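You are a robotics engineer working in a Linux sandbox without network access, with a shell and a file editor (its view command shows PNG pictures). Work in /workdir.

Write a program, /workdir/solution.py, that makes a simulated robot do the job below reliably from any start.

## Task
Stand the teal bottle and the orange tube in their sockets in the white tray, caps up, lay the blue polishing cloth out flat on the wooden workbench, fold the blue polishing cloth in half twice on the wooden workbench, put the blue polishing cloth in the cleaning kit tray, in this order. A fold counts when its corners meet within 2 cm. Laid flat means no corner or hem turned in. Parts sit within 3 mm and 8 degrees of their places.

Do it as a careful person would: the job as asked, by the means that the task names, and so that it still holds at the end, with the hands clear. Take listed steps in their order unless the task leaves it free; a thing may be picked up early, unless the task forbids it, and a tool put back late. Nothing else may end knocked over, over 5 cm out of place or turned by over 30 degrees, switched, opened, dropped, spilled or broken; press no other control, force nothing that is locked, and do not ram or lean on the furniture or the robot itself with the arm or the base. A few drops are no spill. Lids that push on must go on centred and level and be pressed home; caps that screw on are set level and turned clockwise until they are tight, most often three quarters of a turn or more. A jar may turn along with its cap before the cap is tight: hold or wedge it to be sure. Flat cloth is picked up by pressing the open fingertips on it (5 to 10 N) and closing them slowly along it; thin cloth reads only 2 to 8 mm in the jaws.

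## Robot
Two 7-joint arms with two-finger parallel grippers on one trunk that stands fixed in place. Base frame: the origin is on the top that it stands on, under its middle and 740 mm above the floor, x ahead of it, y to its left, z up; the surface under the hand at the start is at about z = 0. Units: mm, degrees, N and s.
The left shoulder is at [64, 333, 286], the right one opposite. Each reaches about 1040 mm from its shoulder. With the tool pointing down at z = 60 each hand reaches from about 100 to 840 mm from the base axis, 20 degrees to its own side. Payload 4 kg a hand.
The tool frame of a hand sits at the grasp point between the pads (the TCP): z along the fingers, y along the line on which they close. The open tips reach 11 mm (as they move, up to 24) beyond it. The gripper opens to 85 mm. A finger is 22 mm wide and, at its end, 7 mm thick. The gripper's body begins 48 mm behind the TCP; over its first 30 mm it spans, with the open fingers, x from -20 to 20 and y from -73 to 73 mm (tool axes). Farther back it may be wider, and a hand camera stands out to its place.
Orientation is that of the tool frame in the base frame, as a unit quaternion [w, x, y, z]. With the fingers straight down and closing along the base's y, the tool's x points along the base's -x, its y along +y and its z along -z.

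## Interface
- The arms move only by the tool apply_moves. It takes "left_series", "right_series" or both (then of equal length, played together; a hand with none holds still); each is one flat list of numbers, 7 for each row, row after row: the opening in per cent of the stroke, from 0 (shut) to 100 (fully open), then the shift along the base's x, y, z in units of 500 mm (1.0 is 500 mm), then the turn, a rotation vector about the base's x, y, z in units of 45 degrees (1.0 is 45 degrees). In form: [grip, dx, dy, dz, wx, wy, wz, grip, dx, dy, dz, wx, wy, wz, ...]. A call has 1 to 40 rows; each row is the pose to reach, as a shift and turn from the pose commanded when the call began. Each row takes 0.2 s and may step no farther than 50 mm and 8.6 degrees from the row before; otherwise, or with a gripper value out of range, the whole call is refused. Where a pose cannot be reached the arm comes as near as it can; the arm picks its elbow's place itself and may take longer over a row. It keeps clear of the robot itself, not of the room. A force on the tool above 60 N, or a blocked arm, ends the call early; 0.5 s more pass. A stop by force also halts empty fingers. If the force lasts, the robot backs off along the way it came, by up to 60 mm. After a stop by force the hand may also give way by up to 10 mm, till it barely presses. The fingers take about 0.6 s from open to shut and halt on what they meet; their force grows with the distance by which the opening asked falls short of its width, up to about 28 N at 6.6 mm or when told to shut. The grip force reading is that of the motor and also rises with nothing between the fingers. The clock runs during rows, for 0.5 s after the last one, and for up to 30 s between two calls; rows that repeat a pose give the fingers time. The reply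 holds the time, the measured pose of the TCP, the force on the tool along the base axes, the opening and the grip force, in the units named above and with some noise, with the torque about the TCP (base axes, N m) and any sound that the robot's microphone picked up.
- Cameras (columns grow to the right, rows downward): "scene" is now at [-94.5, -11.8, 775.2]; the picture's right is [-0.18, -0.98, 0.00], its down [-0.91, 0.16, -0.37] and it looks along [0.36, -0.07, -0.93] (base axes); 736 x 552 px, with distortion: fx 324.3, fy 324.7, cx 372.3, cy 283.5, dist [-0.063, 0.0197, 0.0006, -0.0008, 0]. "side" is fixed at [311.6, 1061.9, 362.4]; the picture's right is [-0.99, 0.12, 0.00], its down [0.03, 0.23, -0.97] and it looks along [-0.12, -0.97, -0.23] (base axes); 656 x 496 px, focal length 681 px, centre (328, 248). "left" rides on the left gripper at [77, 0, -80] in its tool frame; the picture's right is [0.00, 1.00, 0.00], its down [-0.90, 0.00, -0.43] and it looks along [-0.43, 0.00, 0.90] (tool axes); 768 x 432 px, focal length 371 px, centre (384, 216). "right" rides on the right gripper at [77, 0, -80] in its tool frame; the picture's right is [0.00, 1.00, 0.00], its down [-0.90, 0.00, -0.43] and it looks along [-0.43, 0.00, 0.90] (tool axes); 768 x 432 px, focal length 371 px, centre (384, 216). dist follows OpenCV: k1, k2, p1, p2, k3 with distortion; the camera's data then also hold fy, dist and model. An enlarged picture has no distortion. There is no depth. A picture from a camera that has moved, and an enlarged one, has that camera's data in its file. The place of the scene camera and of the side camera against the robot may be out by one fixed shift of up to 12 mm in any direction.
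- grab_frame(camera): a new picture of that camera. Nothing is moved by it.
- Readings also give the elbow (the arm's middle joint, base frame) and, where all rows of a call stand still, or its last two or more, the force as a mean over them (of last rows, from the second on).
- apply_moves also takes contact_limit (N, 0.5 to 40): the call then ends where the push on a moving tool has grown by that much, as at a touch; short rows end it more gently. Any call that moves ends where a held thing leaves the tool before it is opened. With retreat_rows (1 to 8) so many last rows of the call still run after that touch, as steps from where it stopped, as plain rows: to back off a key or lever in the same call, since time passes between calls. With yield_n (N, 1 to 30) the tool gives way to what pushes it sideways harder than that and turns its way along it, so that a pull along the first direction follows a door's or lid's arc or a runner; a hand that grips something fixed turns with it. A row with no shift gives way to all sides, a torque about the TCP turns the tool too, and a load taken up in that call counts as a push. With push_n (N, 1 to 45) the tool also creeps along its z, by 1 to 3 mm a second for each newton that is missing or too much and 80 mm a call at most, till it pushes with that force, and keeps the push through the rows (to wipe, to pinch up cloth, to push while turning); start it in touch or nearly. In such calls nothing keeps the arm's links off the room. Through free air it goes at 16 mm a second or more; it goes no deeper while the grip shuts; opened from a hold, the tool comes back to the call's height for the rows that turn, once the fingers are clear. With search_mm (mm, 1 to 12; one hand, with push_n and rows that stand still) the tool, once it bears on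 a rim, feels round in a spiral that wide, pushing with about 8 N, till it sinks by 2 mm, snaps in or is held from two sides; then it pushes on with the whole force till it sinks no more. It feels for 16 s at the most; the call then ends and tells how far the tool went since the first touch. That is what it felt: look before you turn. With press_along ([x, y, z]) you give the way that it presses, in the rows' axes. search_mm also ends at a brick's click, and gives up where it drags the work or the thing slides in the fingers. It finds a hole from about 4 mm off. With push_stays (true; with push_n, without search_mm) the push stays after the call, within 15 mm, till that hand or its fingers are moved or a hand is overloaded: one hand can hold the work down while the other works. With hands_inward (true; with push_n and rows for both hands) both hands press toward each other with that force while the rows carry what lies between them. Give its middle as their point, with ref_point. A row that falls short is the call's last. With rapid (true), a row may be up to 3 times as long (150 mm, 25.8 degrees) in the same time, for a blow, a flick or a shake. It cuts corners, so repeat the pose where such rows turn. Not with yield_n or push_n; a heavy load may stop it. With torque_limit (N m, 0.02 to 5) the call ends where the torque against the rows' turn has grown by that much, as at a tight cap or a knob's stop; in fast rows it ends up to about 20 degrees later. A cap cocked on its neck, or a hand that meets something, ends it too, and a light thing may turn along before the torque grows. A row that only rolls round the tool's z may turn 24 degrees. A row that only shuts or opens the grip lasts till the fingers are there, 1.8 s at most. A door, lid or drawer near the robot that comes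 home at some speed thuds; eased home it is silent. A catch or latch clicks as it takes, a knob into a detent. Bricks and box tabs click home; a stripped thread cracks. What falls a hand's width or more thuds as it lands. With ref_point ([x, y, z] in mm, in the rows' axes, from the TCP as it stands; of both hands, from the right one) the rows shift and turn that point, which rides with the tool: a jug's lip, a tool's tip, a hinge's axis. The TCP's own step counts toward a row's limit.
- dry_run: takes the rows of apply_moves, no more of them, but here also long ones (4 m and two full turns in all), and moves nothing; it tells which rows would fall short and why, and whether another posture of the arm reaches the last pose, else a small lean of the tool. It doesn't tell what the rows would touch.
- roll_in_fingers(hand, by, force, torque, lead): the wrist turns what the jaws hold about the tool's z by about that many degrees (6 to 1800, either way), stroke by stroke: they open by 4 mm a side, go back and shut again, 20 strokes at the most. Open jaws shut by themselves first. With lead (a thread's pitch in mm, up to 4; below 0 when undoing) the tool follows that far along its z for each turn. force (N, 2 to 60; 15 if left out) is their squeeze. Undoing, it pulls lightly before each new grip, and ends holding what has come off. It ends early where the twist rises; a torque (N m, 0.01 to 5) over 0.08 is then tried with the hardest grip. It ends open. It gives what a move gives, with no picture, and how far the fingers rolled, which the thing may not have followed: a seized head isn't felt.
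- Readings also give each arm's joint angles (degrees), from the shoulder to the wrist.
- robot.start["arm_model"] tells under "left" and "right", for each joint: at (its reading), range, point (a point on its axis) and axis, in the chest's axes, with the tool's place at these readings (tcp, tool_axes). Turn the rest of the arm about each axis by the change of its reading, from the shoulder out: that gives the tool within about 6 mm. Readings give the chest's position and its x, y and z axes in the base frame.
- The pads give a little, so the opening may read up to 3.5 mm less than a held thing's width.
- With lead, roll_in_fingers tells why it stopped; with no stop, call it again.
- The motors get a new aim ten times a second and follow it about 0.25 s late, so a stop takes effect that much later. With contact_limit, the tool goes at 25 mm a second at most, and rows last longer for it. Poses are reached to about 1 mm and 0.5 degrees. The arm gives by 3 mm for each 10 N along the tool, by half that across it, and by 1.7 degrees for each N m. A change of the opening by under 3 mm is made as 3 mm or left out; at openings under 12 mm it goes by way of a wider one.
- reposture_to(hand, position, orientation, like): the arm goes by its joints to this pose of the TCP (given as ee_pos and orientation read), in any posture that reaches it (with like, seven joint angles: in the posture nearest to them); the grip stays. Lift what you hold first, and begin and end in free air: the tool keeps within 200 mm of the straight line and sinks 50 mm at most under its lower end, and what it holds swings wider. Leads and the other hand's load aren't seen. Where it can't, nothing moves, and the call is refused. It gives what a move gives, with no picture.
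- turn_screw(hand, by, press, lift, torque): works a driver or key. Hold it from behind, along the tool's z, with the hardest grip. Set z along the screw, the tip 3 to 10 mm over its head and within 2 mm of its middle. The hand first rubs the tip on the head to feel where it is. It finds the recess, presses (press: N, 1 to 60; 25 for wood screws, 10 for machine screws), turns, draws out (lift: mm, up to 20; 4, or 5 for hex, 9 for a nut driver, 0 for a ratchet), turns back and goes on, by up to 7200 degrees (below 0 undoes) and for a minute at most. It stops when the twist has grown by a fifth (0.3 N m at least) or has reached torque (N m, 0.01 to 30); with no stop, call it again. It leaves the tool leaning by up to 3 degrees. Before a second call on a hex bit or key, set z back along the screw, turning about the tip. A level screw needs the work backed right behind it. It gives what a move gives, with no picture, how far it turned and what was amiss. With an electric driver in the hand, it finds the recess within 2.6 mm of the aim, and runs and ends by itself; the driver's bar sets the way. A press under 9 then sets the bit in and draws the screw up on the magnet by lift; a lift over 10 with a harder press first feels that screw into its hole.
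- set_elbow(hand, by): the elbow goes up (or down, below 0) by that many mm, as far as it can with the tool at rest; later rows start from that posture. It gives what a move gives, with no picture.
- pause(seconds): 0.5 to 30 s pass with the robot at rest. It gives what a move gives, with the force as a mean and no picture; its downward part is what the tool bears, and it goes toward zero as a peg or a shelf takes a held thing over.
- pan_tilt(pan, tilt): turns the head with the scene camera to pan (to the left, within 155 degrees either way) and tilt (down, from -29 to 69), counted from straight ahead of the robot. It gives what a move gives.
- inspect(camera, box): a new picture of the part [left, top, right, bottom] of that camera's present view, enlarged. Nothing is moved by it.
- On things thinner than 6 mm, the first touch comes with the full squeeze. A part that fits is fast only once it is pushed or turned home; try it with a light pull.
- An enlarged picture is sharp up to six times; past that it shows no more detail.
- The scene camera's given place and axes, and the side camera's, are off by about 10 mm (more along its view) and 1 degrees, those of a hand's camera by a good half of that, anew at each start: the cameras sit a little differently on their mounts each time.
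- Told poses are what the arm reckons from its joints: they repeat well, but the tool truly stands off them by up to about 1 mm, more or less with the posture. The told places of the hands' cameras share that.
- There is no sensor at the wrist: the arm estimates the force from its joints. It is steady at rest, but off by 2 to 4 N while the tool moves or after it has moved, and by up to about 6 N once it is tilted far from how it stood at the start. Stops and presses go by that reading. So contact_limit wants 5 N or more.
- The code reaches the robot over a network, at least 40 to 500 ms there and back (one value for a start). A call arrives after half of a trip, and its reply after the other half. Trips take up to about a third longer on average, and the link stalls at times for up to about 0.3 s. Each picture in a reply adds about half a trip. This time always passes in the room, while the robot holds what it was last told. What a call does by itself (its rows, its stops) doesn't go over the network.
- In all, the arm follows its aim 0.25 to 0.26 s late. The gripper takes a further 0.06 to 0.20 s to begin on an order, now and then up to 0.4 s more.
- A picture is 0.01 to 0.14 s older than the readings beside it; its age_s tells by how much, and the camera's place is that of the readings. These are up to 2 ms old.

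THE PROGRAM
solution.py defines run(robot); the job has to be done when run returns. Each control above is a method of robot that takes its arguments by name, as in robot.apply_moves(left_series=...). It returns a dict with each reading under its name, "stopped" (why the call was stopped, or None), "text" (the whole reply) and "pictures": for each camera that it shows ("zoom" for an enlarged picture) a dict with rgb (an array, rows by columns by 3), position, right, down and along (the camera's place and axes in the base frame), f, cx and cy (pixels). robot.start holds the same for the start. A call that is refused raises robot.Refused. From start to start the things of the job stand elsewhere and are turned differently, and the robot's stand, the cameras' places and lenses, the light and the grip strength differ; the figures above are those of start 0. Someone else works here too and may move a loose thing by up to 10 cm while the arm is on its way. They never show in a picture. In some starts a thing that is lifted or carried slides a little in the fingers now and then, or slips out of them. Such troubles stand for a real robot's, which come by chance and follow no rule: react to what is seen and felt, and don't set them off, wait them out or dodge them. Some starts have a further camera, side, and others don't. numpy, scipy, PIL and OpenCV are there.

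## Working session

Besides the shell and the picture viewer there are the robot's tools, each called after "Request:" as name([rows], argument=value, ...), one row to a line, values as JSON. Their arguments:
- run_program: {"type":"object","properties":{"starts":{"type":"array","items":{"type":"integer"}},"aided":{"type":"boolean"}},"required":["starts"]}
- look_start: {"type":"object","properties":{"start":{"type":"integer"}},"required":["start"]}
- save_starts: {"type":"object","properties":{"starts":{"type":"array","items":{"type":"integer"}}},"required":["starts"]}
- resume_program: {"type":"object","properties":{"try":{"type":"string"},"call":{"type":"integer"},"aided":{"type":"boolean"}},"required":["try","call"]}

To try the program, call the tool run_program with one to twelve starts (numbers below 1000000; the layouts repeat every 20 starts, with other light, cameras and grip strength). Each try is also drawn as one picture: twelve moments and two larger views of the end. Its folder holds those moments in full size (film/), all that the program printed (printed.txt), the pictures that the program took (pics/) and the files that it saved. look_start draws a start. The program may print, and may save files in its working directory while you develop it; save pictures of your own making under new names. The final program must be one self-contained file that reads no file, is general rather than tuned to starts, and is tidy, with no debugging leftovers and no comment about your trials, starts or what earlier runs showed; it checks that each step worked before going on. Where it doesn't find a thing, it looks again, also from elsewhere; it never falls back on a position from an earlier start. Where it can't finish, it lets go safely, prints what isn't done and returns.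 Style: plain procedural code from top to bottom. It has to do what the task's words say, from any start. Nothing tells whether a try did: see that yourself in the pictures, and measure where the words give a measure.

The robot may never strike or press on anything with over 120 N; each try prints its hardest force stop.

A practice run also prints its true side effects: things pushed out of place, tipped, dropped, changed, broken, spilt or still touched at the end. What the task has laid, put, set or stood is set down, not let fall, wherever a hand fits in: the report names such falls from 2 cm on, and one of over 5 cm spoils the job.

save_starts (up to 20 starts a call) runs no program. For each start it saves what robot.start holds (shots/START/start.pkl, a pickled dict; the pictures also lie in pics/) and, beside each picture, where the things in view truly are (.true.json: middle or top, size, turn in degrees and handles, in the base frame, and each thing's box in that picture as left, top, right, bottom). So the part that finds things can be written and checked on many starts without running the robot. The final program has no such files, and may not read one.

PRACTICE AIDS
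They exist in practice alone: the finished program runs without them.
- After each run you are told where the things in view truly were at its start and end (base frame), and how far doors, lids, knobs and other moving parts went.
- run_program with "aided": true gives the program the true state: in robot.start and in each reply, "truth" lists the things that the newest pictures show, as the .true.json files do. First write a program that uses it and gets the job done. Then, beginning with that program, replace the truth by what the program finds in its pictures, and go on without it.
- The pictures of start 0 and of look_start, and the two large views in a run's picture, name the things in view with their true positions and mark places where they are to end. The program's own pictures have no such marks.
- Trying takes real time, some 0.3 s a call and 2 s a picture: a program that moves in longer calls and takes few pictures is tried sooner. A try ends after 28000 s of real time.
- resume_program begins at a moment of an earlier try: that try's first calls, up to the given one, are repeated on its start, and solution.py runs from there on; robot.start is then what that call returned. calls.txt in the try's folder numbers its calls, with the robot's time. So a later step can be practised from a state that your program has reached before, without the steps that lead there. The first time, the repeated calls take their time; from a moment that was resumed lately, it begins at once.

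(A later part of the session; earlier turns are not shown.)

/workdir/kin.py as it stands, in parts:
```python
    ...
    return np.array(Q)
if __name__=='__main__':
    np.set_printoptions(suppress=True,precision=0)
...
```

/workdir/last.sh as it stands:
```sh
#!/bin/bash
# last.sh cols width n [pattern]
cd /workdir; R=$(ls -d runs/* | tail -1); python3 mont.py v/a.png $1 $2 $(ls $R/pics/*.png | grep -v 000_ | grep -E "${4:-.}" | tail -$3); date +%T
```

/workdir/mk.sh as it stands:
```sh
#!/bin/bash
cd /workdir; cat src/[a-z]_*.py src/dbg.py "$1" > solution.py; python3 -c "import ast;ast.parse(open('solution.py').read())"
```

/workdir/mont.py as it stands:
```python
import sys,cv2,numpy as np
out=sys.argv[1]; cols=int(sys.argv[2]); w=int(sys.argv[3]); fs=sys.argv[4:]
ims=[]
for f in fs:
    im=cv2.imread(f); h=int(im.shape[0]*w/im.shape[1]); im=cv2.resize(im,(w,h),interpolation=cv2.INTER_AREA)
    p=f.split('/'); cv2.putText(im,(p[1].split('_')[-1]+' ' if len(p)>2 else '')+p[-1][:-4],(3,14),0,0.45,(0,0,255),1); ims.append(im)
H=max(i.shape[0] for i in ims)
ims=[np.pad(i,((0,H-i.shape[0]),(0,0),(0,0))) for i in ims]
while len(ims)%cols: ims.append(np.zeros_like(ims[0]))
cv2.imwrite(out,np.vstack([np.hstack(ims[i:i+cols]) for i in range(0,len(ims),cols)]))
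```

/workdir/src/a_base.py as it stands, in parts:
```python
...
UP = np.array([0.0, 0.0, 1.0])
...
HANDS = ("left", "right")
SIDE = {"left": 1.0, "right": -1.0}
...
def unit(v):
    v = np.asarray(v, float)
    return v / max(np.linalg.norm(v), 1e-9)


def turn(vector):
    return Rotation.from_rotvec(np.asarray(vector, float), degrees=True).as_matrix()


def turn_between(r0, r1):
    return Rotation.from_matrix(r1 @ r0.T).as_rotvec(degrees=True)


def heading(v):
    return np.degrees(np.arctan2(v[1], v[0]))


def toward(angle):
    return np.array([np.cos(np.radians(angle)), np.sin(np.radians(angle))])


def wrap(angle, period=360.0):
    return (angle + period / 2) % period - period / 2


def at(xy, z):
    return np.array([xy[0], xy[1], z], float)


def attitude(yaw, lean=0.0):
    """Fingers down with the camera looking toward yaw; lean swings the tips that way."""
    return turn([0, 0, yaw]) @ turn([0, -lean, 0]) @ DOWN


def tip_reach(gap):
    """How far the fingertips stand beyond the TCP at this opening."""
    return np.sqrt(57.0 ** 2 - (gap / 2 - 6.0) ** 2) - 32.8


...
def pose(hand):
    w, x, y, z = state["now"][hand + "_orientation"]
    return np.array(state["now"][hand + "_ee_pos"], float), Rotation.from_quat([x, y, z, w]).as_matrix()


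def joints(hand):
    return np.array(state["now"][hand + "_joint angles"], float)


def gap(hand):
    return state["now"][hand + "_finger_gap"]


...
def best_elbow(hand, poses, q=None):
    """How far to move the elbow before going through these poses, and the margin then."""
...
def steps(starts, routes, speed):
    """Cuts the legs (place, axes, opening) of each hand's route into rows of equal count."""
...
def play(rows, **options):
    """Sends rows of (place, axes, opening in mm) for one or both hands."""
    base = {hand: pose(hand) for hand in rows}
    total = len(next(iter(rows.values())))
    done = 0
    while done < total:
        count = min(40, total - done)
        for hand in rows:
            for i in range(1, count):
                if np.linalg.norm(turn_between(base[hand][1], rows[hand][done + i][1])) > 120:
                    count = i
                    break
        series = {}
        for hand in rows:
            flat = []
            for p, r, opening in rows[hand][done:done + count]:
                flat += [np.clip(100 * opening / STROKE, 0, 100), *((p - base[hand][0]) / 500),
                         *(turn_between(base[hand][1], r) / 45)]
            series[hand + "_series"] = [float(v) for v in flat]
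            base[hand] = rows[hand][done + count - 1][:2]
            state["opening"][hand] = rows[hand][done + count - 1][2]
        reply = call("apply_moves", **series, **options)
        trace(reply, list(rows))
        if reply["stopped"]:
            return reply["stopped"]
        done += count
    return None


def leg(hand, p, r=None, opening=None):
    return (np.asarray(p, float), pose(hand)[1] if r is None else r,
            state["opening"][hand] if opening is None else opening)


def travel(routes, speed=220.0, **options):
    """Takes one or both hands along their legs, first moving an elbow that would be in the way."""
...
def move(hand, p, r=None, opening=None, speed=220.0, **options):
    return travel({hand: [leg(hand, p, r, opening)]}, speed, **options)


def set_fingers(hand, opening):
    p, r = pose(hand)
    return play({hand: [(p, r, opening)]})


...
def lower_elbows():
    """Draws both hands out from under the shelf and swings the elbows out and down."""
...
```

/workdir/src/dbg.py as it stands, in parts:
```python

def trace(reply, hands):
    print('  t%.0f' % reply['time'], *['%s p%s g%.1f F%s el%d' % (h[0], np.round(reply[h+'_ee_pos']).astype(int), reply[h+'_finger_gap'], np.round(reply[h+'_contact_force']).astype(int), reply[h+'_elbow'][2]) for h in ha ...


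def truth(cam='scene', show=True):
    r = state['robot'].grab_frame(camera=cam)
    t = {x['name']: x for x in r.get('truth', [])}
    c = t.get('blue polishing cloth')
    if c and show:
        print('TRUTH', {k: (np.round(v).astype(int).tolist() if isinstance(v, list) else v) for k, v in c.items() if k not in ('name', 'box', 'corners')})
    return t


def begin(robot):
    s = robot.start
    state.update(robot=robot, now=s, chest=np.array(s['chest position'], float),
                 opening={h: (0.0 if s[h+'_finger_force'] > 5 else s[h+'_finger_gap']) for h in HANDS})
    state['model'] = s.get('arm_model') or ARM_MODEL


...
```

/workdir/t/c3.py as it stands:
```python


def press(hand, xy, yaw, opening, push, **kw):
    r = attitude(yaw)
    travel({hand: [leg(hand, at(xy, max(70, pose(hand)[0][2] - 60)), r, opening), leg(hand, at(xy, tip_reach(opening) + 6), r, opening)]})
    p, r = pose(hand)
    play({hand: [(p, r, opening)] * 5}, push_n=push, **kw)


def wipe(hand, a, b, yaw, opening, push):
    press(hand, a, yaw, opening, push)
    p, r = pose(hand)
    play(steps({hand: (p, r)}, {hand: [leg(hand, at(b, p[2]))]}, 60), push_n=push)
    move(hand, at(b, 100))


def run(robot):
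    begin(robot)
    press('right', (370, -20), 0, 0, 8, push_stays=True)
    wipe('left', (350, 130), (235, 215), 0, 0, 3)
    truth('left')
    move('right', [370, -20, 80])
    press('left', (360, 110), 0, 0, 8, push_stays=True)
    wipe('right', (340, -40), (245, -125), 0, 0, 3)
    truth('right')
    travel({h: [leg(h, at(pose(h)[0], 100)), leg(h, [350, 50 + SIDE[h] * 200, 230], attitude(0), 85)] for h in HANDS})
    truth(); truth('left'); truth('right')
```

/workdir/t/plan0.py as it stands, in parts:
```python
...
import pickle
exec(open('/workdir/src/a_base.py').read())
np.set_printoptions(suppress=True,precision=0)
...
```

Request:
resume_program(try="007_start0", call=16, aided=true)

```text
start 0: the program ran to its end; ended at 82 s after 19 calls; force stops 0; side effects: none; picture: runs/008_start0/film.png
truly, at the start (base frame, mm): teal mist bottle middle [478.0, -210.0, 16.0], turned -84.0 degrees; orange swab tube middle [330.0, -205.0, 9.0], turned 0.0 degrees; blue polishing cloth middle [364.0, 90.0, 16.0], its own corners [[296.0, 162.0, 13.0], [351.0, 89.0, 1.0], [385.0, -76.0, 1.0], [431.0, 176.0, 1.0]], 36% lying open; wooden workbench top [339.0, -135.0, 0.0], turned 90.0 degrees; cleaning kit tray top [340.0, -353.0, 4.0], turned 90.0 degrees; cleaning kit tray middle [340.0, -385.0, 15.0], turned -90.0 degrees
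truly, at the end (base frame, mm): teal mist bottle middle [478.0, -210.0, 16.0], turned -84.0 degrees; orange swab tube middle [330.0, -205.0, 9.0], turned 0.0 degrees; blue polishing cloth middle [388.0, 143.0, 14.0], its own corners [[436.0, 185.0, 7.0], [431.0, 103.0, 2.0], [404.0, 58.0, 12.0], [385.0, 120.0, 36.0]], 25% lying open; wooden workbench top [339.0, -135.0, 0.0], turned 90.0 degrees; cleaning kit tray top [340.0, -353.0, 4.0], turned 90.0 degrees; cleaning kit tray middle [340.0, -385.0, 15.0], turned -90.0 degrees
  t52 r p[370 -20 208] g0.0 F[0 4 2] el495 stopped in row 6 (right hand): the held thing left the tool; the commanded pose is now the measured one
  t54 r p[370 -20 199] g0.0 F[0 2 3] el489 
  t57 l p[350 130  32] g2.0 F[-1  0  6] el406 
  t58 l p[349 130  33] g2.0 F[0 1 3] el406 
  t62 l p[250 205  29] g2.0 F[0 0 2] el434 
  elbow left 0 -3
  t63 l p[234 216  99] g2.0 F[1 0 0] el527 
TRUTH {'centre': [365, 168, 24], 'top_z': 88.0, 'own_corners': [[430, 181, 8], [430, 106, 16], [400, 59, 12], [234, 227, 71]], 'lies_open': 0.35}
  t65 r p[370 -21  79] g0.0 F[1 4 2] el424 
  t67 l p[360 109  31] g2.0 F[0 1 3] el443 
  t69 l p[360 109  27] g2.0 F[0 0 7] el441 
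  t70 r p[340 -40  30] g0.0 F[0 2 3] el400 
  t72 r p[340 -39  30] g0.0 F[0 2 3] el400 
  t75 r p[ 246 -125   25] g0.0 F[1 3 0] el428 
  t77 r p[ 245 -126  100] g0.0 F[ 1  3 -1] el483 
TRUTH {'centre': [389, 140, 12], 'top_z': 53.0, 'own_corners': [[436, 185, 7], [431, 103, 1], [404, 58, 12], [360, 121, 2]], 'lies_open': 0.24}
  t80 l p[349 250 228] g85.3 F[ 2 -1 -1] el534 r p[ 350 -150  230] g85.3 F[-1  1 -2] el508 
TRUTH {'centre': [388, 143, 14], 'top_z': 52.0, 'own_corners': [[436, 185, 7], [431, 103, 2], [404, 58, 12], [385, 120, 36]], 'lies_open': 0.25}
TRUTH {'centre': [388, 143, 14], 'top_z': 52.0, 'own_corners': [[436, 185, 7], [431, 103, 2], [404, 58, 12], [385, 120, 36]], 'lies_open': 0.25}
TRUTH {'centre': [388, 143, 14], 'top_z': 52.0, 'own_corners': [[436, 185, 7], [431, 103, 2], [404, 58, 12], [385, 120, 36]], 'lies_open': 0.25}
```

```bash
cd /workdir; ./last.sh 2 640 5 'left|right'; wc -l runs/007_start0/calls.txt; head -20 runs/007_start0/calls.txt | tail -9
```

```text
01:09:50
29 runs/007_start0/calls.txt
12 41.2 s grab_frame
13 43.3 s apply_moves
14 44.8 s set_elbow
15 46.4 s set_elbow
16 49.7 s apply_moves
17 50.1 s grab_frame
18 54.1 s apply_moves
19 54.5 s grab_frame
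20 56.4 s apply_moves
```

Request:
resume_program(try="007_start0", call=29, aided=true)

```text
start 0: the program ran to its end; ended at 94 s after 19 calls; force stops 0; side effects: none; picture: runs/009_start0/film.png
truly, at the start (base frame, mm): teal mist bottle middle [478.0, -210.0, 16.0], turned -84.0 degrees; orange swab tube middle [330.0, -205.0, 9.0], turned 0.0 degrees; blue polishing cloth middle [364.0, 90.0, 16.0], its own corners [[296.0, 162.0, 13.0], [351.0, 89.0, 1.0], [385.0, -76.0, 1.0], [431.0, 176.0, 1.0]], 36% lying open; wooden workbench top [339.0, -135.0, 0.0], turned 90.0 degrees; cleaning kit tray top [340.0, -353.0, 4.0], turned 90.0 degrees; cleaning kit tray middle [340.0, -385.0, 15.0], turned -90.0 degrees
truly, at the end (base frame, mm): teal mist bottle middle [478.0, -210.0, 16.0], turned -84.0 degrees; orange swab tube middle [330.0, -205.0, 9.0], turned 0.0 degrees; blue polishing cloth middle [343.0, 59.0, 2.0], its own corners [[449.0, 240.0, 1.0], [503.0, -49.0, 1.0], [234.0, -118.0, 2.0], [179.0, 150.0, 14.0]], 91% lying open; wooden workbench top [339.0, -135.0, 0.0], turned 90.0 degrees; cleaning kit tray top [340.0, -353.0, 4.0], turned 90.0 degrees; cleaning kit tray middle [340.0, -385.0, 15.0], turned -90.0 degrees
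  t66 r p[370 -20  29] g0.0 F[0 2 2] el378 
  t68 r p[370 -20  25] g0.0 F[ 0  0 10] el376 
  t70 l p[350 130  30] g0.0 F[0 0 1] el382 
  t72 l p[351 131  27] g0.0 F[-3 -1  0] el380 
  t74 l p[251 203  24] g0.0 F[ 1 -1  1] el406 
  elbow left 0 -3
  t76 l p[234 216 100] g0.0 F[ 0 -1  1] el540 
TRUTH {'centre': [363, 70, 2], 'top_z': 23.0, 'own_corners': [[440, 257, 2], [541, -19, 1], [297, -94, 10], [182, 149, 11]], 'lies_open': 0.87}
  t78 r p[371 -22  77] g0.0 F[ 1  2 -1] el410 
  t80 l p[360 109  30] g0.0 F[ 2 -1 -1] el452 
  t82 l p[360 110  25] g0.0 F[0 1 8] el450 
  t83 r p[340 -40  30] g0.0 F[-1  2  0] el386 
  t85 r p[339 -40  27] g0.0 F[0 2 2] el385 
  t88 r p[ 246 -125   25] g0.0 F[1 4 3] el413 
  t89 r p[ 244 -126   99] g0.0 F[ 1  3 -1] el469 
TRUTH {'centre': [343, 59, 2], 'top_z': 14.0, 'own_corners': [[449, 240, 1], [503, -49, 1], [235, -117, 2], [179, 150, 14]], 'lies_open': 0.91}
  t92 l p[349 250 228] g85.3 F[1 1 2] el543 r p[ 350 -150  230] g85.3 F[ 0  2 -1] el495 
TRUTH {'centre': [343, 59, 2], 'top_z': 14.0, 'own_corners': [[449, 240, 1], [503, -49, 1], [234, -118, 2], [179, 150, 14]], 'lies_open': 0.91}
TRUTH {'centre': [343, 59, 2], 'top_z': 14.0, 'own_corners': [[449, 240, 1], [503, -49, 1], [234, -118, 2], [179, 150, 14]], 'lies_open': 0.91}
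TRUTH {'centre': [343, 59, 2], 'top_z': 14.0, 'own_corners': [[449, 240, 1], [503, -49, 1], [234, -118, 2], [179, 150, 14]], 'lies_open': 0.91}
```

```bash
cd /workdir; ./last.sh 2 640 4 'left|right'
```

```text
01:16:12
```

View /workdir/v/a.png

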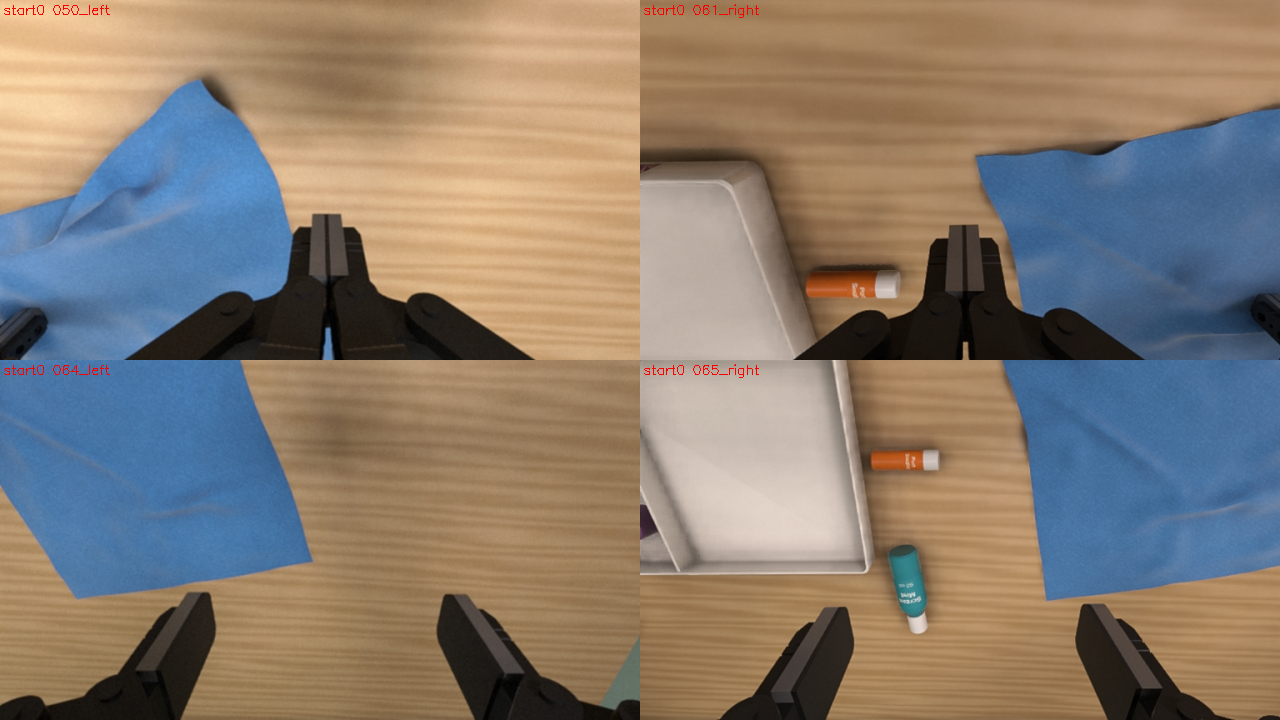

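```bash
cd /workdir
tail -1 runs/009_start0/calls.txt
cat > t/common.py <<'E'


def corners(cam='scene'):
    return np.array(truth(cam)['blue polishing cloth']['own_corners'], float)


def pick_yaw(hand, xy, options):
    def score(yaw):
        r = attitude(yaw)
        rows = steps({hand: pose(hand)}, {hand: [(at(xy, 110), r, 0), (at(xy, 25), r, 0)]}, 250)[hand]
        rise, m = best_elbow(hand, [x[:2] for x in rows])
        return min(m, 5) - 0.01 * abs(wrap(yaw))
    return max(options, key=score)


def pinch(spots, width=36.0, push=6.0):
    routes = {}
    for h, (xy, along) in spots.items():
        r = attitude(pick_yaw(h, xy, [wrap(along + 90), wrap(along - 90)]))
        routes[h] = [leg(h, at(xy, 110), r, width), leg(h, at(xy, tip_reach(width) + 7), r, width)]
    travel(routes)
    ws = [width] * 5 + list(np.linspace(width, 0, 7)) + [0] * 1
    play({h: [(*pose(h), w) for w in ws] for h in spots}, push_n=push)
    return all(gap(h) > 0.3 for h in spots)


def tipped(r, d, angle):
    return turn(np.cross(UP, at(d, 0)) * angle) @ r


def tip_leg(h, tip, r, opening=None):
    return leg(h, np.asarray(tip, float) - r[:, 2] * 24, r, opening)
E
cat t/common.py > t/c4.py; cat >> t/c4.py <<'E'


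def run(robot):
    begin(robot)
    A, B, C, D = corners()[:, :2]
    ml, mr = (A + D) / 2, (B + C) / 2
    u = unit(ml - mr); al = heading(u) - 90
    ok = pinch({'left': (ml - 25 * u, al), 'right': (mr + 25 * u, al)}, width=30)
    truth('left'); truth('right')
    if not ok: return
    hw = np.linalg.norm(ml - mr) / 2 - 25
    R = {h: turn([0, 0, -al]) @ pose(h)[1] for h in HANDS}
    travel({h: [leg(h, at(pose(h)[0], 150)), leg(h, [480, 60 + SIDE[h] * hw, 185], R[h])] for h in HANDS}, speed=120)
    truth('side'); truth()
    d = np.array([-1., 0])
    travel({h: [tip_leg(h, [x, 60 + SIDE[h] * hw, z], tipped(R[h], d, a)) for x, z, a in ((440, 120, 5), (340, 35, 20), (290, 8, 25))] for h in HANDS}, speed=100)
    truth('side')
    play({h: [(*pose(h), 14)] for h in HANDS})
    travel({h: [leg(h, pose(h)[0] + [-25, 0, 25]), leg(h, [300, 60 + SIDE[h] * 150, 230], attitude(0), 85)] for h in HANDS})
    truth('side'); truth('left')
    A, B, C, D = corners('right')[:, :2]
    mid = (A + B + C + D) / 4; u = unit(A + D - B - C); n = np.array([u[1], -u[0]])
    move('left', [350, 350, 200])
    ok = pinch({'right': (mid - 70 * n, heading(u))}, width=30, push=8)
    truth('right')
    if not ok: return
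    p, R = pose('right')
    travel({'right': [leg('right', at(p, 185))]}, speed=100)
    truth('side'); truth()
    d = -u
    p = p[:2] + 80 * u
    travel({'right': [tip_leg('right', at(p + s * d, z), tipped(R, d, a)) for s, z, a in ((0, 160, 0), (40, 120, 5), (140, 35, 20), (190, 9, 25))]}, speed=100)
    truth('side')
    set_fingers('right', 14)
    travel({'right': [leg('right', pose('right')[0] + at(25 * d, 25)), leg('right', [330, 0, 200], attitude(0), 85)]})
    truth('side'); truth('right')
E
./mk.sh t/c4.py
```

```text
48 93.8 s grab_frame
```

Request:
resume_program(try="009_start0", call=48, aided=true)

```text
start 0: the program ran to its end; ended at 153 s after 32 calls; force stops 0; side effects: none; picture: runs/010_start0/film.png
truly, at the start (base frame, mm): teal mist bottle middle [478.0, -210.0, 16.0], turned -84.0 degrees; orange swab tube middle [330.0, -205.0, 9.0], turned 0.0 degrees; blue polishing cloth middle [364.0, 90.0, 16.0], its own corners [[296.0, 162.0, 13.0], [351.0, 89.0, 1.0], [385.0, -76.0, 1.0], [431.0, 176.0, 1.0]], 36% lying open; wooden workbench top [339.0, -135.0, 0.0], turned 90.0 degrees; cleaning kit tray top [340.0, -353.0, 4.0], turned 90.0 degrees; cleaning kit tray middle [340.0, -385.0, 15.0], turned -90.0 degrees
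truly, at the end (base frame, mm): teal mist bottle middle [478.0, -210.0, 16.0], turned -84.0 degrees; orange swab tube middle [330.0, -205.0, 9.0], turned 0.0 degrees; blue polishing cloth middle [376.0, 32.0, 12.0], its own corners [[457.0, 89.0, 15.0], [453.0, 77.0, 5.0], [379.0, -17.0, 1.0], [335.0, 150.0, 1.0]], 31% lying open; wooden workbench top [339.0, -135.0, 0.0], turned 90.0 degrees; cleaning kit tray top [340.0, -353.0, 4.0], turned 90.0 degrees; cleaning kit tray middle [340.0, -385.0, 15.0], turned -90.0 degrees
7}
  elbow left -100 -12
  t108 l p[448 176 177] g1.7 F[2 0 2] el336 r p[464 -58 177] g1.7 F[0 1 1] el525 
TRUTH {'centre': [454, 62, 87], 'top_z': 158.0, 'own_corners': [[458, 214, 22], [466, -80, 23], [463, -89, 22], [428, 202, 33]], 'lies_open': 0.12}
TRUTH {'centre': [454, 62, 87], 'top_z': 158.0, 'own_corners': [[457, 214, 21], [466, -80, 23], [463, -89, 22], [426, 201, 33]], 'lies_open': 0.12}
  elbow left 0 -13
  elbow right -50 7
  t115 l p[331 176  56] g1.7 F[1 0 1] el449 r p[314 -57  48] g1.7 F[2 4 2] el479 
TRUTH {'centre': [380, 62, 7], 'top_z': 39.0, 'own_corners': [[453, 215, 3], [451, -80, 1], [447, -85, 1], [420, 204, 1]], 'lies_open': 0.47}
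  t116 l p[330 176  56] g14.3 F[1 0 1] el449 r p[314 -57  48] g13.6 F[2 4 2] el479 
  elbow left 0 -5
  t118 l p[323 175  65] g14.3 F[-2  2  2] el472 r p[289 -56  74] g13.6 F[0 3 1] el503 
TRUTH {'centre': [377, 61, 3], 'top_z': 21.0, 'own_corners': [[453, 215, 2], [451, -80, 1], [447, -85, 1], [420, 204, 1]], 'lies_open': 0.51}
TRUTH {'centre': [377, 61, 3], 'top_z': 21.0, 'own_corners': [[453, 215, 2], [451, -80, 1], [447, -85, 1], [420, 204, 1]], 'lies_open': 0.51}
TRUTH {'centre': [377, 61, 3], 'top_z': 21.0, 'own_corners': [[453, 215, 2], [451, -80, 1], [447, -85, 1], [420, 204, 1]], 'lies_open': 0.51}
  elbow left -100 -5
  t123 l p[326 184  73] g85.3 F[ 2 -2  0] el494 
  t127 r p[372  60  30] g29.6 F[0 0 2] el355 
  t135 r p[373  61  26] g8.5 F[0 2 8] el356 
TRUTH {'centre': [382, 64, 4], 'top_z': 36.0, 'own_corners': [[456, 202, 2], [469, -54, 1], [464, -63, 1], [421, 201, 1]], 'lies_open': 0.46}
  t138 r p[372  60 180] g1.7 F[0 2 0] el449 
TRUTH {'centre': [374, 60, 63], 'top_z': 168.0, 'own_corners': [[417, 101, 13], [432, 61, 15], [408, -49, 1], [350, 156, 1]], 'lies_open': 0.2}
TRUTH {'centre': [375, 60, 63], 'top_z': 167.0, 'own_corners': [[426, 101, 15], [432, 60, 15], [408, -49, 1], [350, 156, 1]], 'lies_open': 0.2}
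  t145 r p[378 -59  30] g1.7 F[0 2 1] el553 
TRUTH {'centre': [376, 31, 12], 'top_z': 34.0, 'own_corners': [[457, 87, 17], [452, 77, 5], [379, -17, 1], [335, 150, 1]], 'lies_open': 0.3}
  t147 r p[378 -58  30] g13.6 F[0 2 0] el554 
  elbow right -150 0
  t152 r p[331  -1 201] g85.3 F[0 2 1] el559 
TRUTH {'centre': [376, 32, 12], 'top_z': 33.0, 'own_corners': [[457, 89, 15], [453, 77, 5], [379, -17, 1], [335, 150, 1]], 'lies_open': 0.31}
TRUTH {'centre': [376, 32, 12], 'top_z': 33.0, 'own_corners': [[457, 89, 15], [453, 77, 5], [379, -17, 1], [335, 150, 1]], 'lies_open': 0.31}
```

```bash
cd /workdir; ./last.sh 4 440 14 'left|right|side'
```

```text
01:32:59
```

View /workdir/v/a.png

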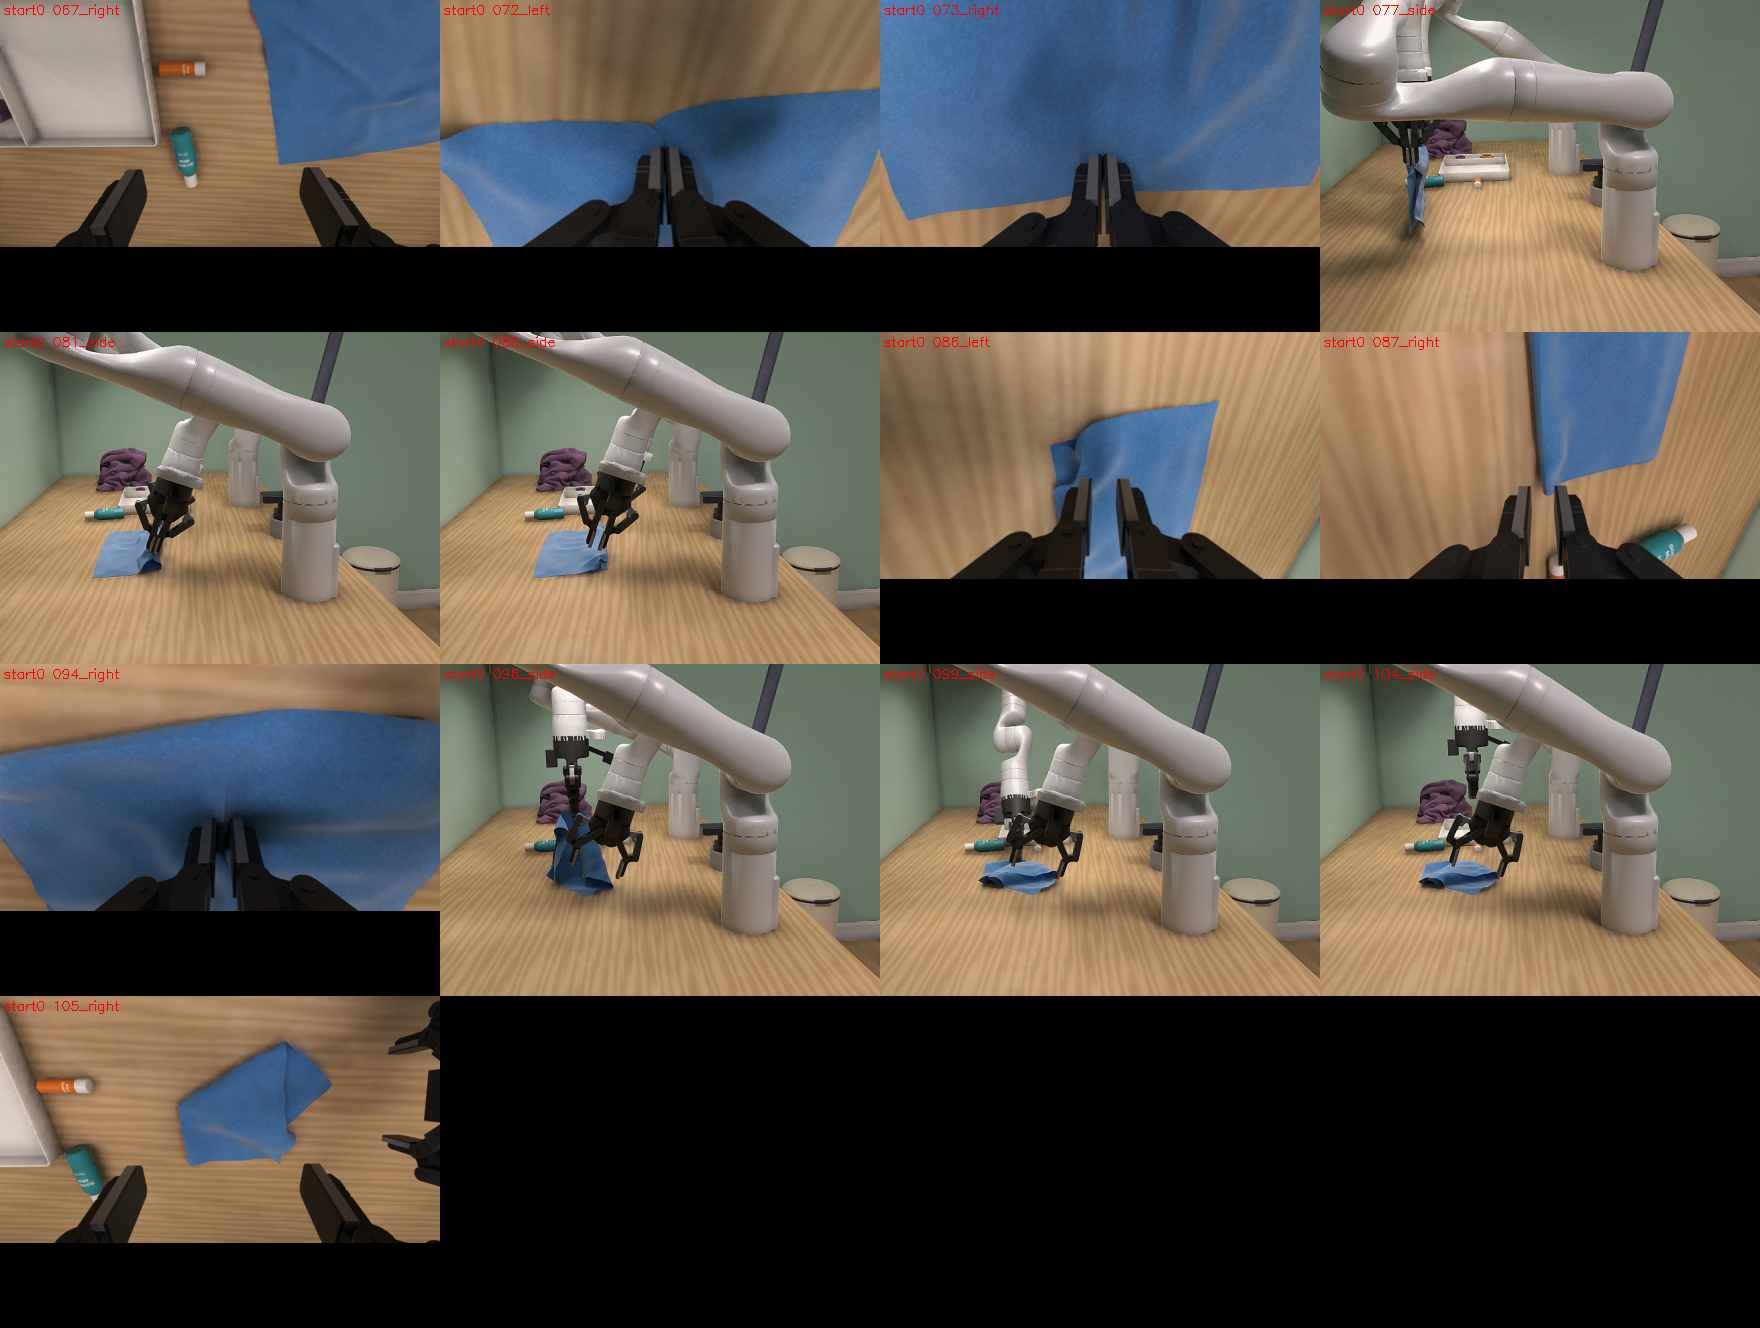

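```bash
cd /workdir; head -9 runs/010_start0/printed.txt | cut -c1-220; sed -n '49,70p' runs/010_start0/calls.txt | tr '\n' ';'
python3 - <<'E'
import cv2,numpy as np
R='/workdir/runs/010_start0/pics/'
a=cv2.imread(R+'077_side.png')[130:380,60:260]; b=cv2.imread(R+'085_side.png')[280:400,110:310]; c=cv2.imread(R+'086_left.png')[100:350,250:620]
f=lambda i,h:cv2.resize(i,None,fx=h/i.shape[0],fy=h/i.shape[0],interpolation=cv2.INTER_CUBIC)
cv2.imwrite('/workdir/v/a.png',np.hstack([f(a,400),f(b,400),f(c,400)]))
E
```

```text
TRUTH {'centre': [343, 59, 2], 'top_z': 14.0, 'own_corners': [[449, 240, 1], [503, -49, 1], [234, -118, 2], [179, 150, 14]], 'lies_open': 0.91}
  t98 l p[319 170  31] g30.3 F[0 0 2] el349 r p[364 -59  30] g29.9 F[0 4 1] el476 
  t102 l p[318 170  25] g1.7 F[-1  0  7] el345 r p[363 -58  25] g1.7 F[-2  3  8] el472 
TRUTH {'centre': [341, 59, 2], 'top_z': 16.0, 'own_corners': [[432, 239, 1], [495, -50, 1], [243, -121, 6], [189, 163, 14]], 'lies_open': 0.87}
TRUTH {'centre': [341, 59, 2], 'top_z': 16.0, 'own_corners': [[432, 239, 1], [495, -50, 1], [243, -121, 6], [189, 163, 14]], 'lies_open': 0.87}
  elbow left -100 -12
  t108 l p[448 176 177] g1.7 F[2 0 2] el336 r p[464 -58 177] g1.7 F[0 1 1] el525 
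TRUTH {'centre': [454, 62, 87], 'top_z': 158.0, 'own_corners': [[458, 214, 22], [466, -80, 23], [463, -89, 22], [428, 202, 33]], 'lies_open': 0.12}
TRUTH {'centre': [454, 62, 87], 'top_z': 158.0, 'own_corners': [[457, 214, 21], [466, -80, 23], [463, -89, 22], [426, 201, 33]], 'lies_open': 0.12}
49 94.4 s grab_frame;50 98.2 s apply_moves;51 102.1 s apply_moves;52 102.5 s grab_frame;53 103.1 s grab_frame;54 105.2 s set_elbow;55 108.5 s apply_moves;56 108.9 s grab_frame;57 109.5 s grab_frame;58 111.2 s set_elbow;59 114.6 s apply_moves;60 114.9 s grab_frame;61 116.4 s apply_moves;62 117.6 s apply_moves;63 118.0 s grab_frame;64 118.6 s grab_frame;65 119.3 s grab_frame;66 121.8 s set_elbow;67 122.9 s apply_moves;68 126.7 s apply_moves;69 135.2 s apply_moves;70 135.5 s grab_frame;
```

View /workdir/v/a.png

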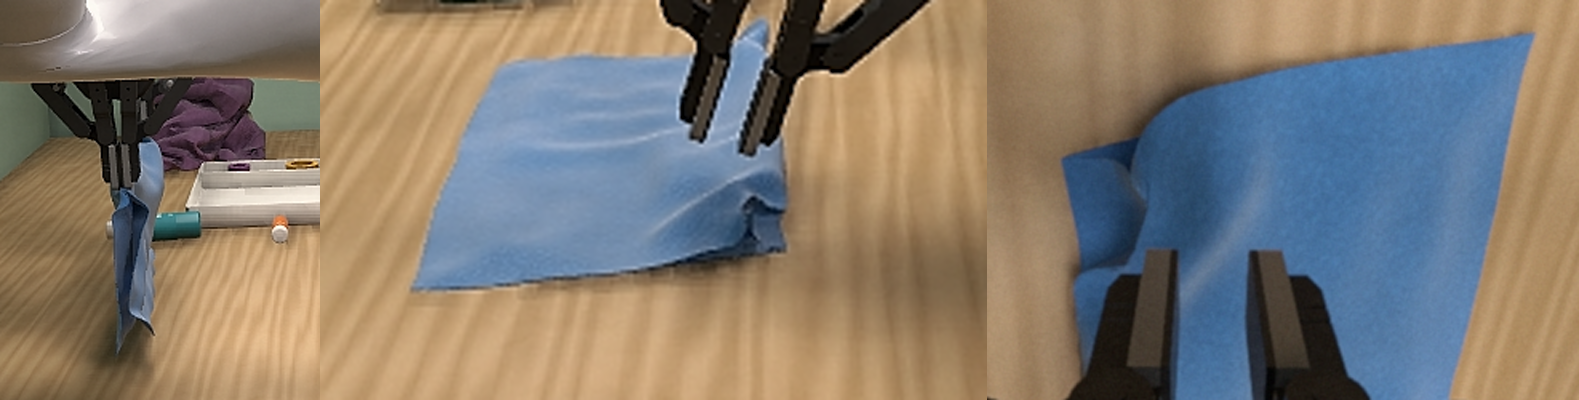

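```bash
cd /workdir; python3 - <<'E'
s=open('src/a_base.py').read()
s=s.replace('''        trace(reply, list(rows))
''','''        trace(reply, list(rows), {h: rows[h][done + count - 1] for h in rows})
''')
open('src/a_base.py','w').write(s)
s=open('src/dbg.py').read()
s=s.replace("def trace(reply, hands):\n","""def trace(reply, hands, goals={}):
    for h, g in goals.items():
        e = np.linalg.norm(pose(h)[0] - g[0]); a = np.linalg.norm(turn_between(pose(h)[1], g[1]))
        if (e > 12 or a > 4) and not reply['stopped']: print('  SHORT', h, round(e), round(a), np.round(joints(h)), reply['text'].splitlines()[-1][:200])
""")
s=s.replace("""print('TRUTH', {k: (np.round(v).astype(int).tolist() if isinstance(v, list) else v) for k, v in c.items() if k not in ('name', 'box', 'corners')})""","""print('TRUTH', np.round(c['own_corners']).astype(int).tolist(), 'open', c['lies_open'], 'top', c['top_z'])""")
s+='''

STARTS = {447.1: 0, 452.4: 1, 459.5: 2, 375.7: 3, 452.2: 4, 450.1: 5, 458.1: 6, 453.3: 7, 455.9: 8}
'''
open('src/dbg.py','w').write(s)
E
cat > t/chain.py <<'E'


def corners(cam='scene'):
    return np.array(truth(cam)['blue polishing cloth']['own_corners'], float)


def tipped(r, d, angle):
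    return turn(np.cross(UP, at(d, 0)) * angle) @ r


def tip_leg(h, tip, r, opening=None):
    return leg(h, np.asarray(tip, float) - r[:, 2] * 24, r, opening)


def pinch(spots, width=36.0, push=6.0):
    routes = {}
    for h, (xy, r) in spots.items():
        lift = 7 + 11 * abs(r[2, 0])
        routes[h] = [tip_leg(h, at(xy, 90), r, width), leg(h, at(xy, lift) - r[:, 2] * tip_reach(width), r, width)]
    travel(routes)
    ws = [width] * 4 + list(np.linspace(width, 0, int(width / 5))) + [0] * 1
    play({h: [(*pose(h), w) for w in ws] for h in spots}, push_n=push)
    return all(gap(h) > 0.3 for h in spots)


def spread(s, w, mode, xe=550, yc=60):
    C = corners()
    bl, br = toward(-138), toward(92)
    if not pinch({'left': (C[3, :2] + s * bl, attitude(-48)), 'right': (C[2, :2] + s * br, attitude(2))}, w): return False
    hw = 150 - (s + w / 2) * 0.707 - 4
    X = np.array([1., 0])
    R = {h: attitude(-45 * SIDE[h]) for h in HANDS}
    travel({h: [leg(h, at(pose(h)[0], 110)), tip_leg(h, [320, yc + SIDE[h] * hw, 200], tipped(R[h], X, 20)), tip_leg(h, [225, yc + SIDE[h] * hw, 265], tipped(R[h], X, 32))] for h in HANDS}, speed=150)
    truth('side')
    travel({h: [tip_leg(h, [x, yc + SIDE[h] * hw, z], tipped(R[h], X, a)) for x, z, a in ((270, 205, 25), (450, 40, 5), (xe, 6, 0))] for h in HANDS}, speed=130)
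    rows = {}
    for h in HANDS:
        p, r = pose(h); out = at(toward(45 * SIDE[h]), 0)
        rows[h] = [(p, r, 0)] * 3 + [(p + out * o / 2, r, o) for o in np.linspace(6, w + mode[1], 8)]
    play(rows, push_n=mode[0])
    travel({h: [leg(h, at(pose(h)[0], 70)), leg(h, [330, yc + SIDE[h] * 130, 230], attitude(0), 85)] for h in HANDS})
    truth('left'); truth('right')
    return True


def fold1(inset, w, yc=60):
    C = corners()[:, :2]
    ml, mr = (C[0] + C[3]) / 2, (C[1] + C[2]) / 2
    u = unit(ml - mr); al = heading(u) - 90
    if not pinch({'left': (ml - inset * u, attitude(al + 90)), 'right': (mr + inset * u, attitude(al - 90))}, w): return False
    hw = np.linalg.norm(ml - mr) / 2 - inset
    R = {h: attitude(90 * SIDE[h]) for h in HANDS}
    travel({h: [leg(h, at(pose(h)[0], 140)), leg(h, [500, yc + SIDE[h] * hw, 185], R[h])] for h in HANDS}, speed=130)
    truth('side')
    d = np.array([-1., 0])
    travel({h: [tip_leg(h, [x, yc + SIDE[h] * hw, z], tipped(R[h], d, a)) for x, z, a in ((460, 120, 5), (360, 35, 15), (320, 7, 20))] for h in HANDS}, speed=110)
    play({h: [(*pose(h), 14)] for h in HANDS})
    travel({h: [leg(h, pose(h)[0] + [-25, 0, 30]), leg(h, [330, yc + SIDE[h] * 130, 200], attitude(0), 85)] for h in HANDS})
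    truth('left'); truth('right')
    return True


def fold2(inset, w, push):
    C = corners()[:, :2]
    u = unit(C[0] + C[3] - C[1] - C[2]); n = np.array([u[1], -u[0]]); al = heading(n)
    far = C.mean(0); near = far - 147 * n
    R = {'right': attitude(al, 8), 'left': attitude(al + 180, 8)}
    move('left', [450, 250, 150], attitude(150))
    ok = pinch({'left': (far - inset * n, R['left']), 'right': (near + inset * n, R['right'])}, w, push)
    truth('left'); truth('right')
    if not ok: return False
    P = {h: (pose(h)[0] + 24 * R[h][:, 2])[:2] for h in HANDS}
    travel({h: [tip_leg(h, at(P[h], 120), R[h]), tip_leg(h, at(P[h] - 100 * u, 160), R[h])] for h in HANDS}, speed=110)
    truth('side'); truth()
    travel({h: [tip_leg(h, at(P[h] + (s - 100) * u, z), tipped(R[h], u, a)) for s, z, a in ((40, 120, 5), (140, 35, 15), (180, 9, 20))] for h in HANDS}, speed=110)
    play({h: [(*pose(h), 16)] for h in HANDS})
    travel({h: [leg(h, pose(h)[0] + at(25 * u, 30)), leg(h, [450, 330, 150] if h == 'left' else [330, 60, 160], R[h], 85)] for h in HANDS})
    truth('right'); truth('side')
    return True
E
cat t/chain.py > t/c5.py; cat >> t/c5.py <<'E'


def run(robot):
    begin(robot)
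    k = STARTS[robot.start['right_ee_pos'][0]]
    v = {0: ((28, 36, (5, 6)), (12, 30), (12, 50, 6)), 1: ((22, 26, (5, 10)), (10, 24), (12, 64, 6)), 2: ((36, 30, (4, 20)), (15, 30), (15, 50, 10))}[k]
    lower_elbows()
    spread(*v[0]) and fold1(*v[1]) and fold2(*v[2])
E
./mk.sh t/c5.py
cat > t/fake.py <<'E'
"""kinematics-only stand-in robot: checks postures of solution.py offline"""
import sys,pickle,numpy as np
from scipy.spatial.transform import Rotation
G={}; exec(open('/workdir/solution.py').read(),G)
class Fake:
    class Refused(Exception): pass
    def __init__(s,k,truths):
        s.start=pickle.load(open(f'/workdir/shots/{k}/start.pkl','rb')); s.now=dict(s.start); s.truths=truths; s.t=0
    def setq(s,h,q):
        p,r,P,A=G['forward'](h,q); x,y,z,w=Rotation.from_matrix(r).as_quat()
        s.now.update({h+'_joint angles':q,h+'_ee_pos':p,h+'_orientation':[w,x,y,z],h+'_elbow':P[3]})
    def rep(s,dt): s.t+=dt; s.now['time']=s.t; s.now['stopped']=None; return dict(s.now)
    def apply_moves(s,**kw):
        for h in G['HANDS']:
            if h+'_series' in kw:
                rows=np.array(kw[h+'_series']).reshape(-1,7); p,r=G['pose'](h)
                Q=G['follow'](h,G['joints'](h),[(p+x[1:4]*500,G['turn'](x[4:]*45)@r) for x in rows])
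                m=G['room'](h,Q)
                if m<0: print('  !!room',h,round(m),np.round(Q[-1]))
                s.setq(h,Q[-1]); s.now[h+'_finger_gap']=max(1.7,rows[-1,0]*.85)
        return s.rep(len(rows)*.2+.8)
    def set_elbow(s,hand,by): s.setq(hand,G['swung'](hand,G['joints'](hand),by)); return s.rep(2)
    def reposture_to(s,hand,like,**k): s.setq(hand,np.array(like)); return s.rep(4)
    def grab_frame(s,camera):
        c=s.truths[0] if camera!='scene' or len(s.truths)==1 else s.truths.pop(0)
        return {'truth':[{'name':'blue polishing cloth','own_corners':c,'lies_open':0,'top_z':0}]}
if __name__=='__main__':
    G['run'](Fake(0,[[[296,162,13],[351,89,1],[385,-76,1],[431,176,1]],[[280,210,0],[280,-90,0],[580,-90,0],[580,210,0]],[[460,210,0],[460,-90,0],[460,-90,0],[460,210,0]]]))
E
python3 t/fake.py | grep -v TRUTH | cut -c1-150
```

```text
  !!room left -19 [ 32.  -2.  81. 129.   2.  51. 148.]
  !!room right -7 [-43.   1.   6. 128.  -0.  51. 149.]
  t3 l p[230 521 200] g85.0 F[0 0 0] el706 r p[ 230 -520  200] g85.0 F[0 0 0] el706 
  t7 l p[146 463 160] g85.0 F[0 0 0] el645 
  t11 l p[261 480 201] g85.0 F[0 0 0] el468 
  t15 r p[ 166 -429  158] g85.0 F[0 0 0] el641 
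  t19 r p[ 261 -480  201] g85.0 F[0 0 0] el468 
  elbow right -50 10
  t25 l p[410 157  30] g36.0 F[0 0 0] el402 r p[384 -48  30] g36.0 F[0 0 0] el439 
  t28 l p[410 157  30] g1.7 F[0 0 0] el402 r p[384 -48  30] g1.7 F[0 0 0] el439 
  t31 l p[238 173 285] g1.7 F[0 0 0] el505 r p[238 -53 285] g1.7 F[0 0 0] el468 
  t35 l p[550 173  30] g1.7 F[0 0 0] el377 r p[550 -53  30] g1.7 F[0 0 0] el356 
  t38 l p[565 188  30] g42.0 F[0 0 0] el375 r p[565 -68  30] g42.0 F[0 0 0] el355 
  elbow left -50 4
  t43 l p[330 190 230] g85.0 F[0 0 0] el526 r p[330 -70 230] g85.0 F[0 0 0] el549 
  elbow right -50 6
  t48 l p[430 198  30] g30.0 F[0 0 0] el501 r p[430 -78  30] g30.0 F[0 0 0] el454 
  t51 l p[430 198  30] g1.7 F[0 0 0] el501 r p[430 -78  30] g1.7 F[0 0 0] el454 
  elbow left -50 10
  t56 l p[500 198 185] g1.7 F[0 0 0] el512 r p[500 -78 185] g1.7 F[0 0 0] el510 
  elbow left 0 -10
  !!room left -10 [  0.  60. -69. 152. 104.  72. -62.]
  t59 l p[312 198  30] g1.7 F[0 0 0] el499 r p[312 -78  30] g1.7 F[0 0 0] el518 
  !!room left -10 [  0.  60. -69. 152. 104.  72. -62.]
  t60 l p[312 198  30] g14.0 F[0 0 0] el499 r p[312 -78  30] g14.0 F[0 0 0] el518 
  elbow left 0 -11
  elbow right -50 7
  !!room left -11 [ -26.   59. -109.  119.   55.   90.   82.]
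  t66 l p[330 190 200] g85.0 F[0 0 0] el505 r p[330 -70 200] g85.0 F[0 0 0] el462 
  elbow left -100 7
  t72 l p[425 237 161] g85.0 F[0 0 0] el476 
  t73 l p[450 250 150] g85.0 F[0 0 0] el493 
  t75 l p[451  60  29] g50.0 F[0 0 0] el429 r p[322  60  29] g50.0 F[0 0 0] el379 
  t79 l p[451  60  29] g1.7 F[0 0 0] el429 r p[322  60  29] g1.7 F[0 0 0] el379 
  t82 l p[451 -40 184] g1.7 F[0 0 0] el490 r p[322 -40 184] g1.7 F[0 0 0] el482 
  t86 l p[451 148  31] g1.7 F[0 0 0] el391 r p[322 148  31] g1.7 F[0 0 0] el359 
  t87 l p[451 148  31] g16.0 F[0 0 0] el391 r p[322 148  31] g16.0 F[0 0 0] el359 
  t89 l p[450 330 150] g85.0 F[0 0 0] el506 r p[330  60 160] g85.0 F[0 0 0] el464 
```

```bash
cd /workdir; sed -i 's/yc=60/yc=20/g; s/\[500, yc + SIDE\[h\] \* hw, 185\]/[535, yc + SIDE[h] * hw, 185]/; s/((460, 120, 5), (360, 35, 15), (320, 7, 20))/((495, 120, 5), (395, 35, 12), (350, 7, 15))/' t/chain.py
cat t/chain.py > t/c5.py; cat >> t/c5.py <<'E'


def run(robot):
    begin(robot)
    k = STARTS[robot.start['right_ee_pos'][0]]
    v = {0: ((28, 36, (5, 6)), (12, 30), (12, 50, 6)), 1: ((22, 26, (5, 10)), (10, 24), (12, 64, 6)), 2: ((36, 30, (4, 20)), (15, 30), (15, 50, 10))}[k]
    lower_elbows()
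    spread(*v[0]) and fold1(*v[1]) and fold2(*v[2])
E
./mk.sh t/c5.py; sed -i 's/\[\[280,210,0\].*\]\]\]))/[[280,170,0],[280,-130,0],[580,-130,0],[580,170,0]],[[490,170,0],[490,-130,0],[490,-130,0],[490,170,0]]]))/' t/fake.py; python3 t/fake.py | grep -E "room|SHORT"
```

```text
  !!room left -19 [ 32.  -2.  81. 129.   2.  51. 148.]
  !!room right -7 [-43.   1.   6. 128.  -0.  51. 149.]
```

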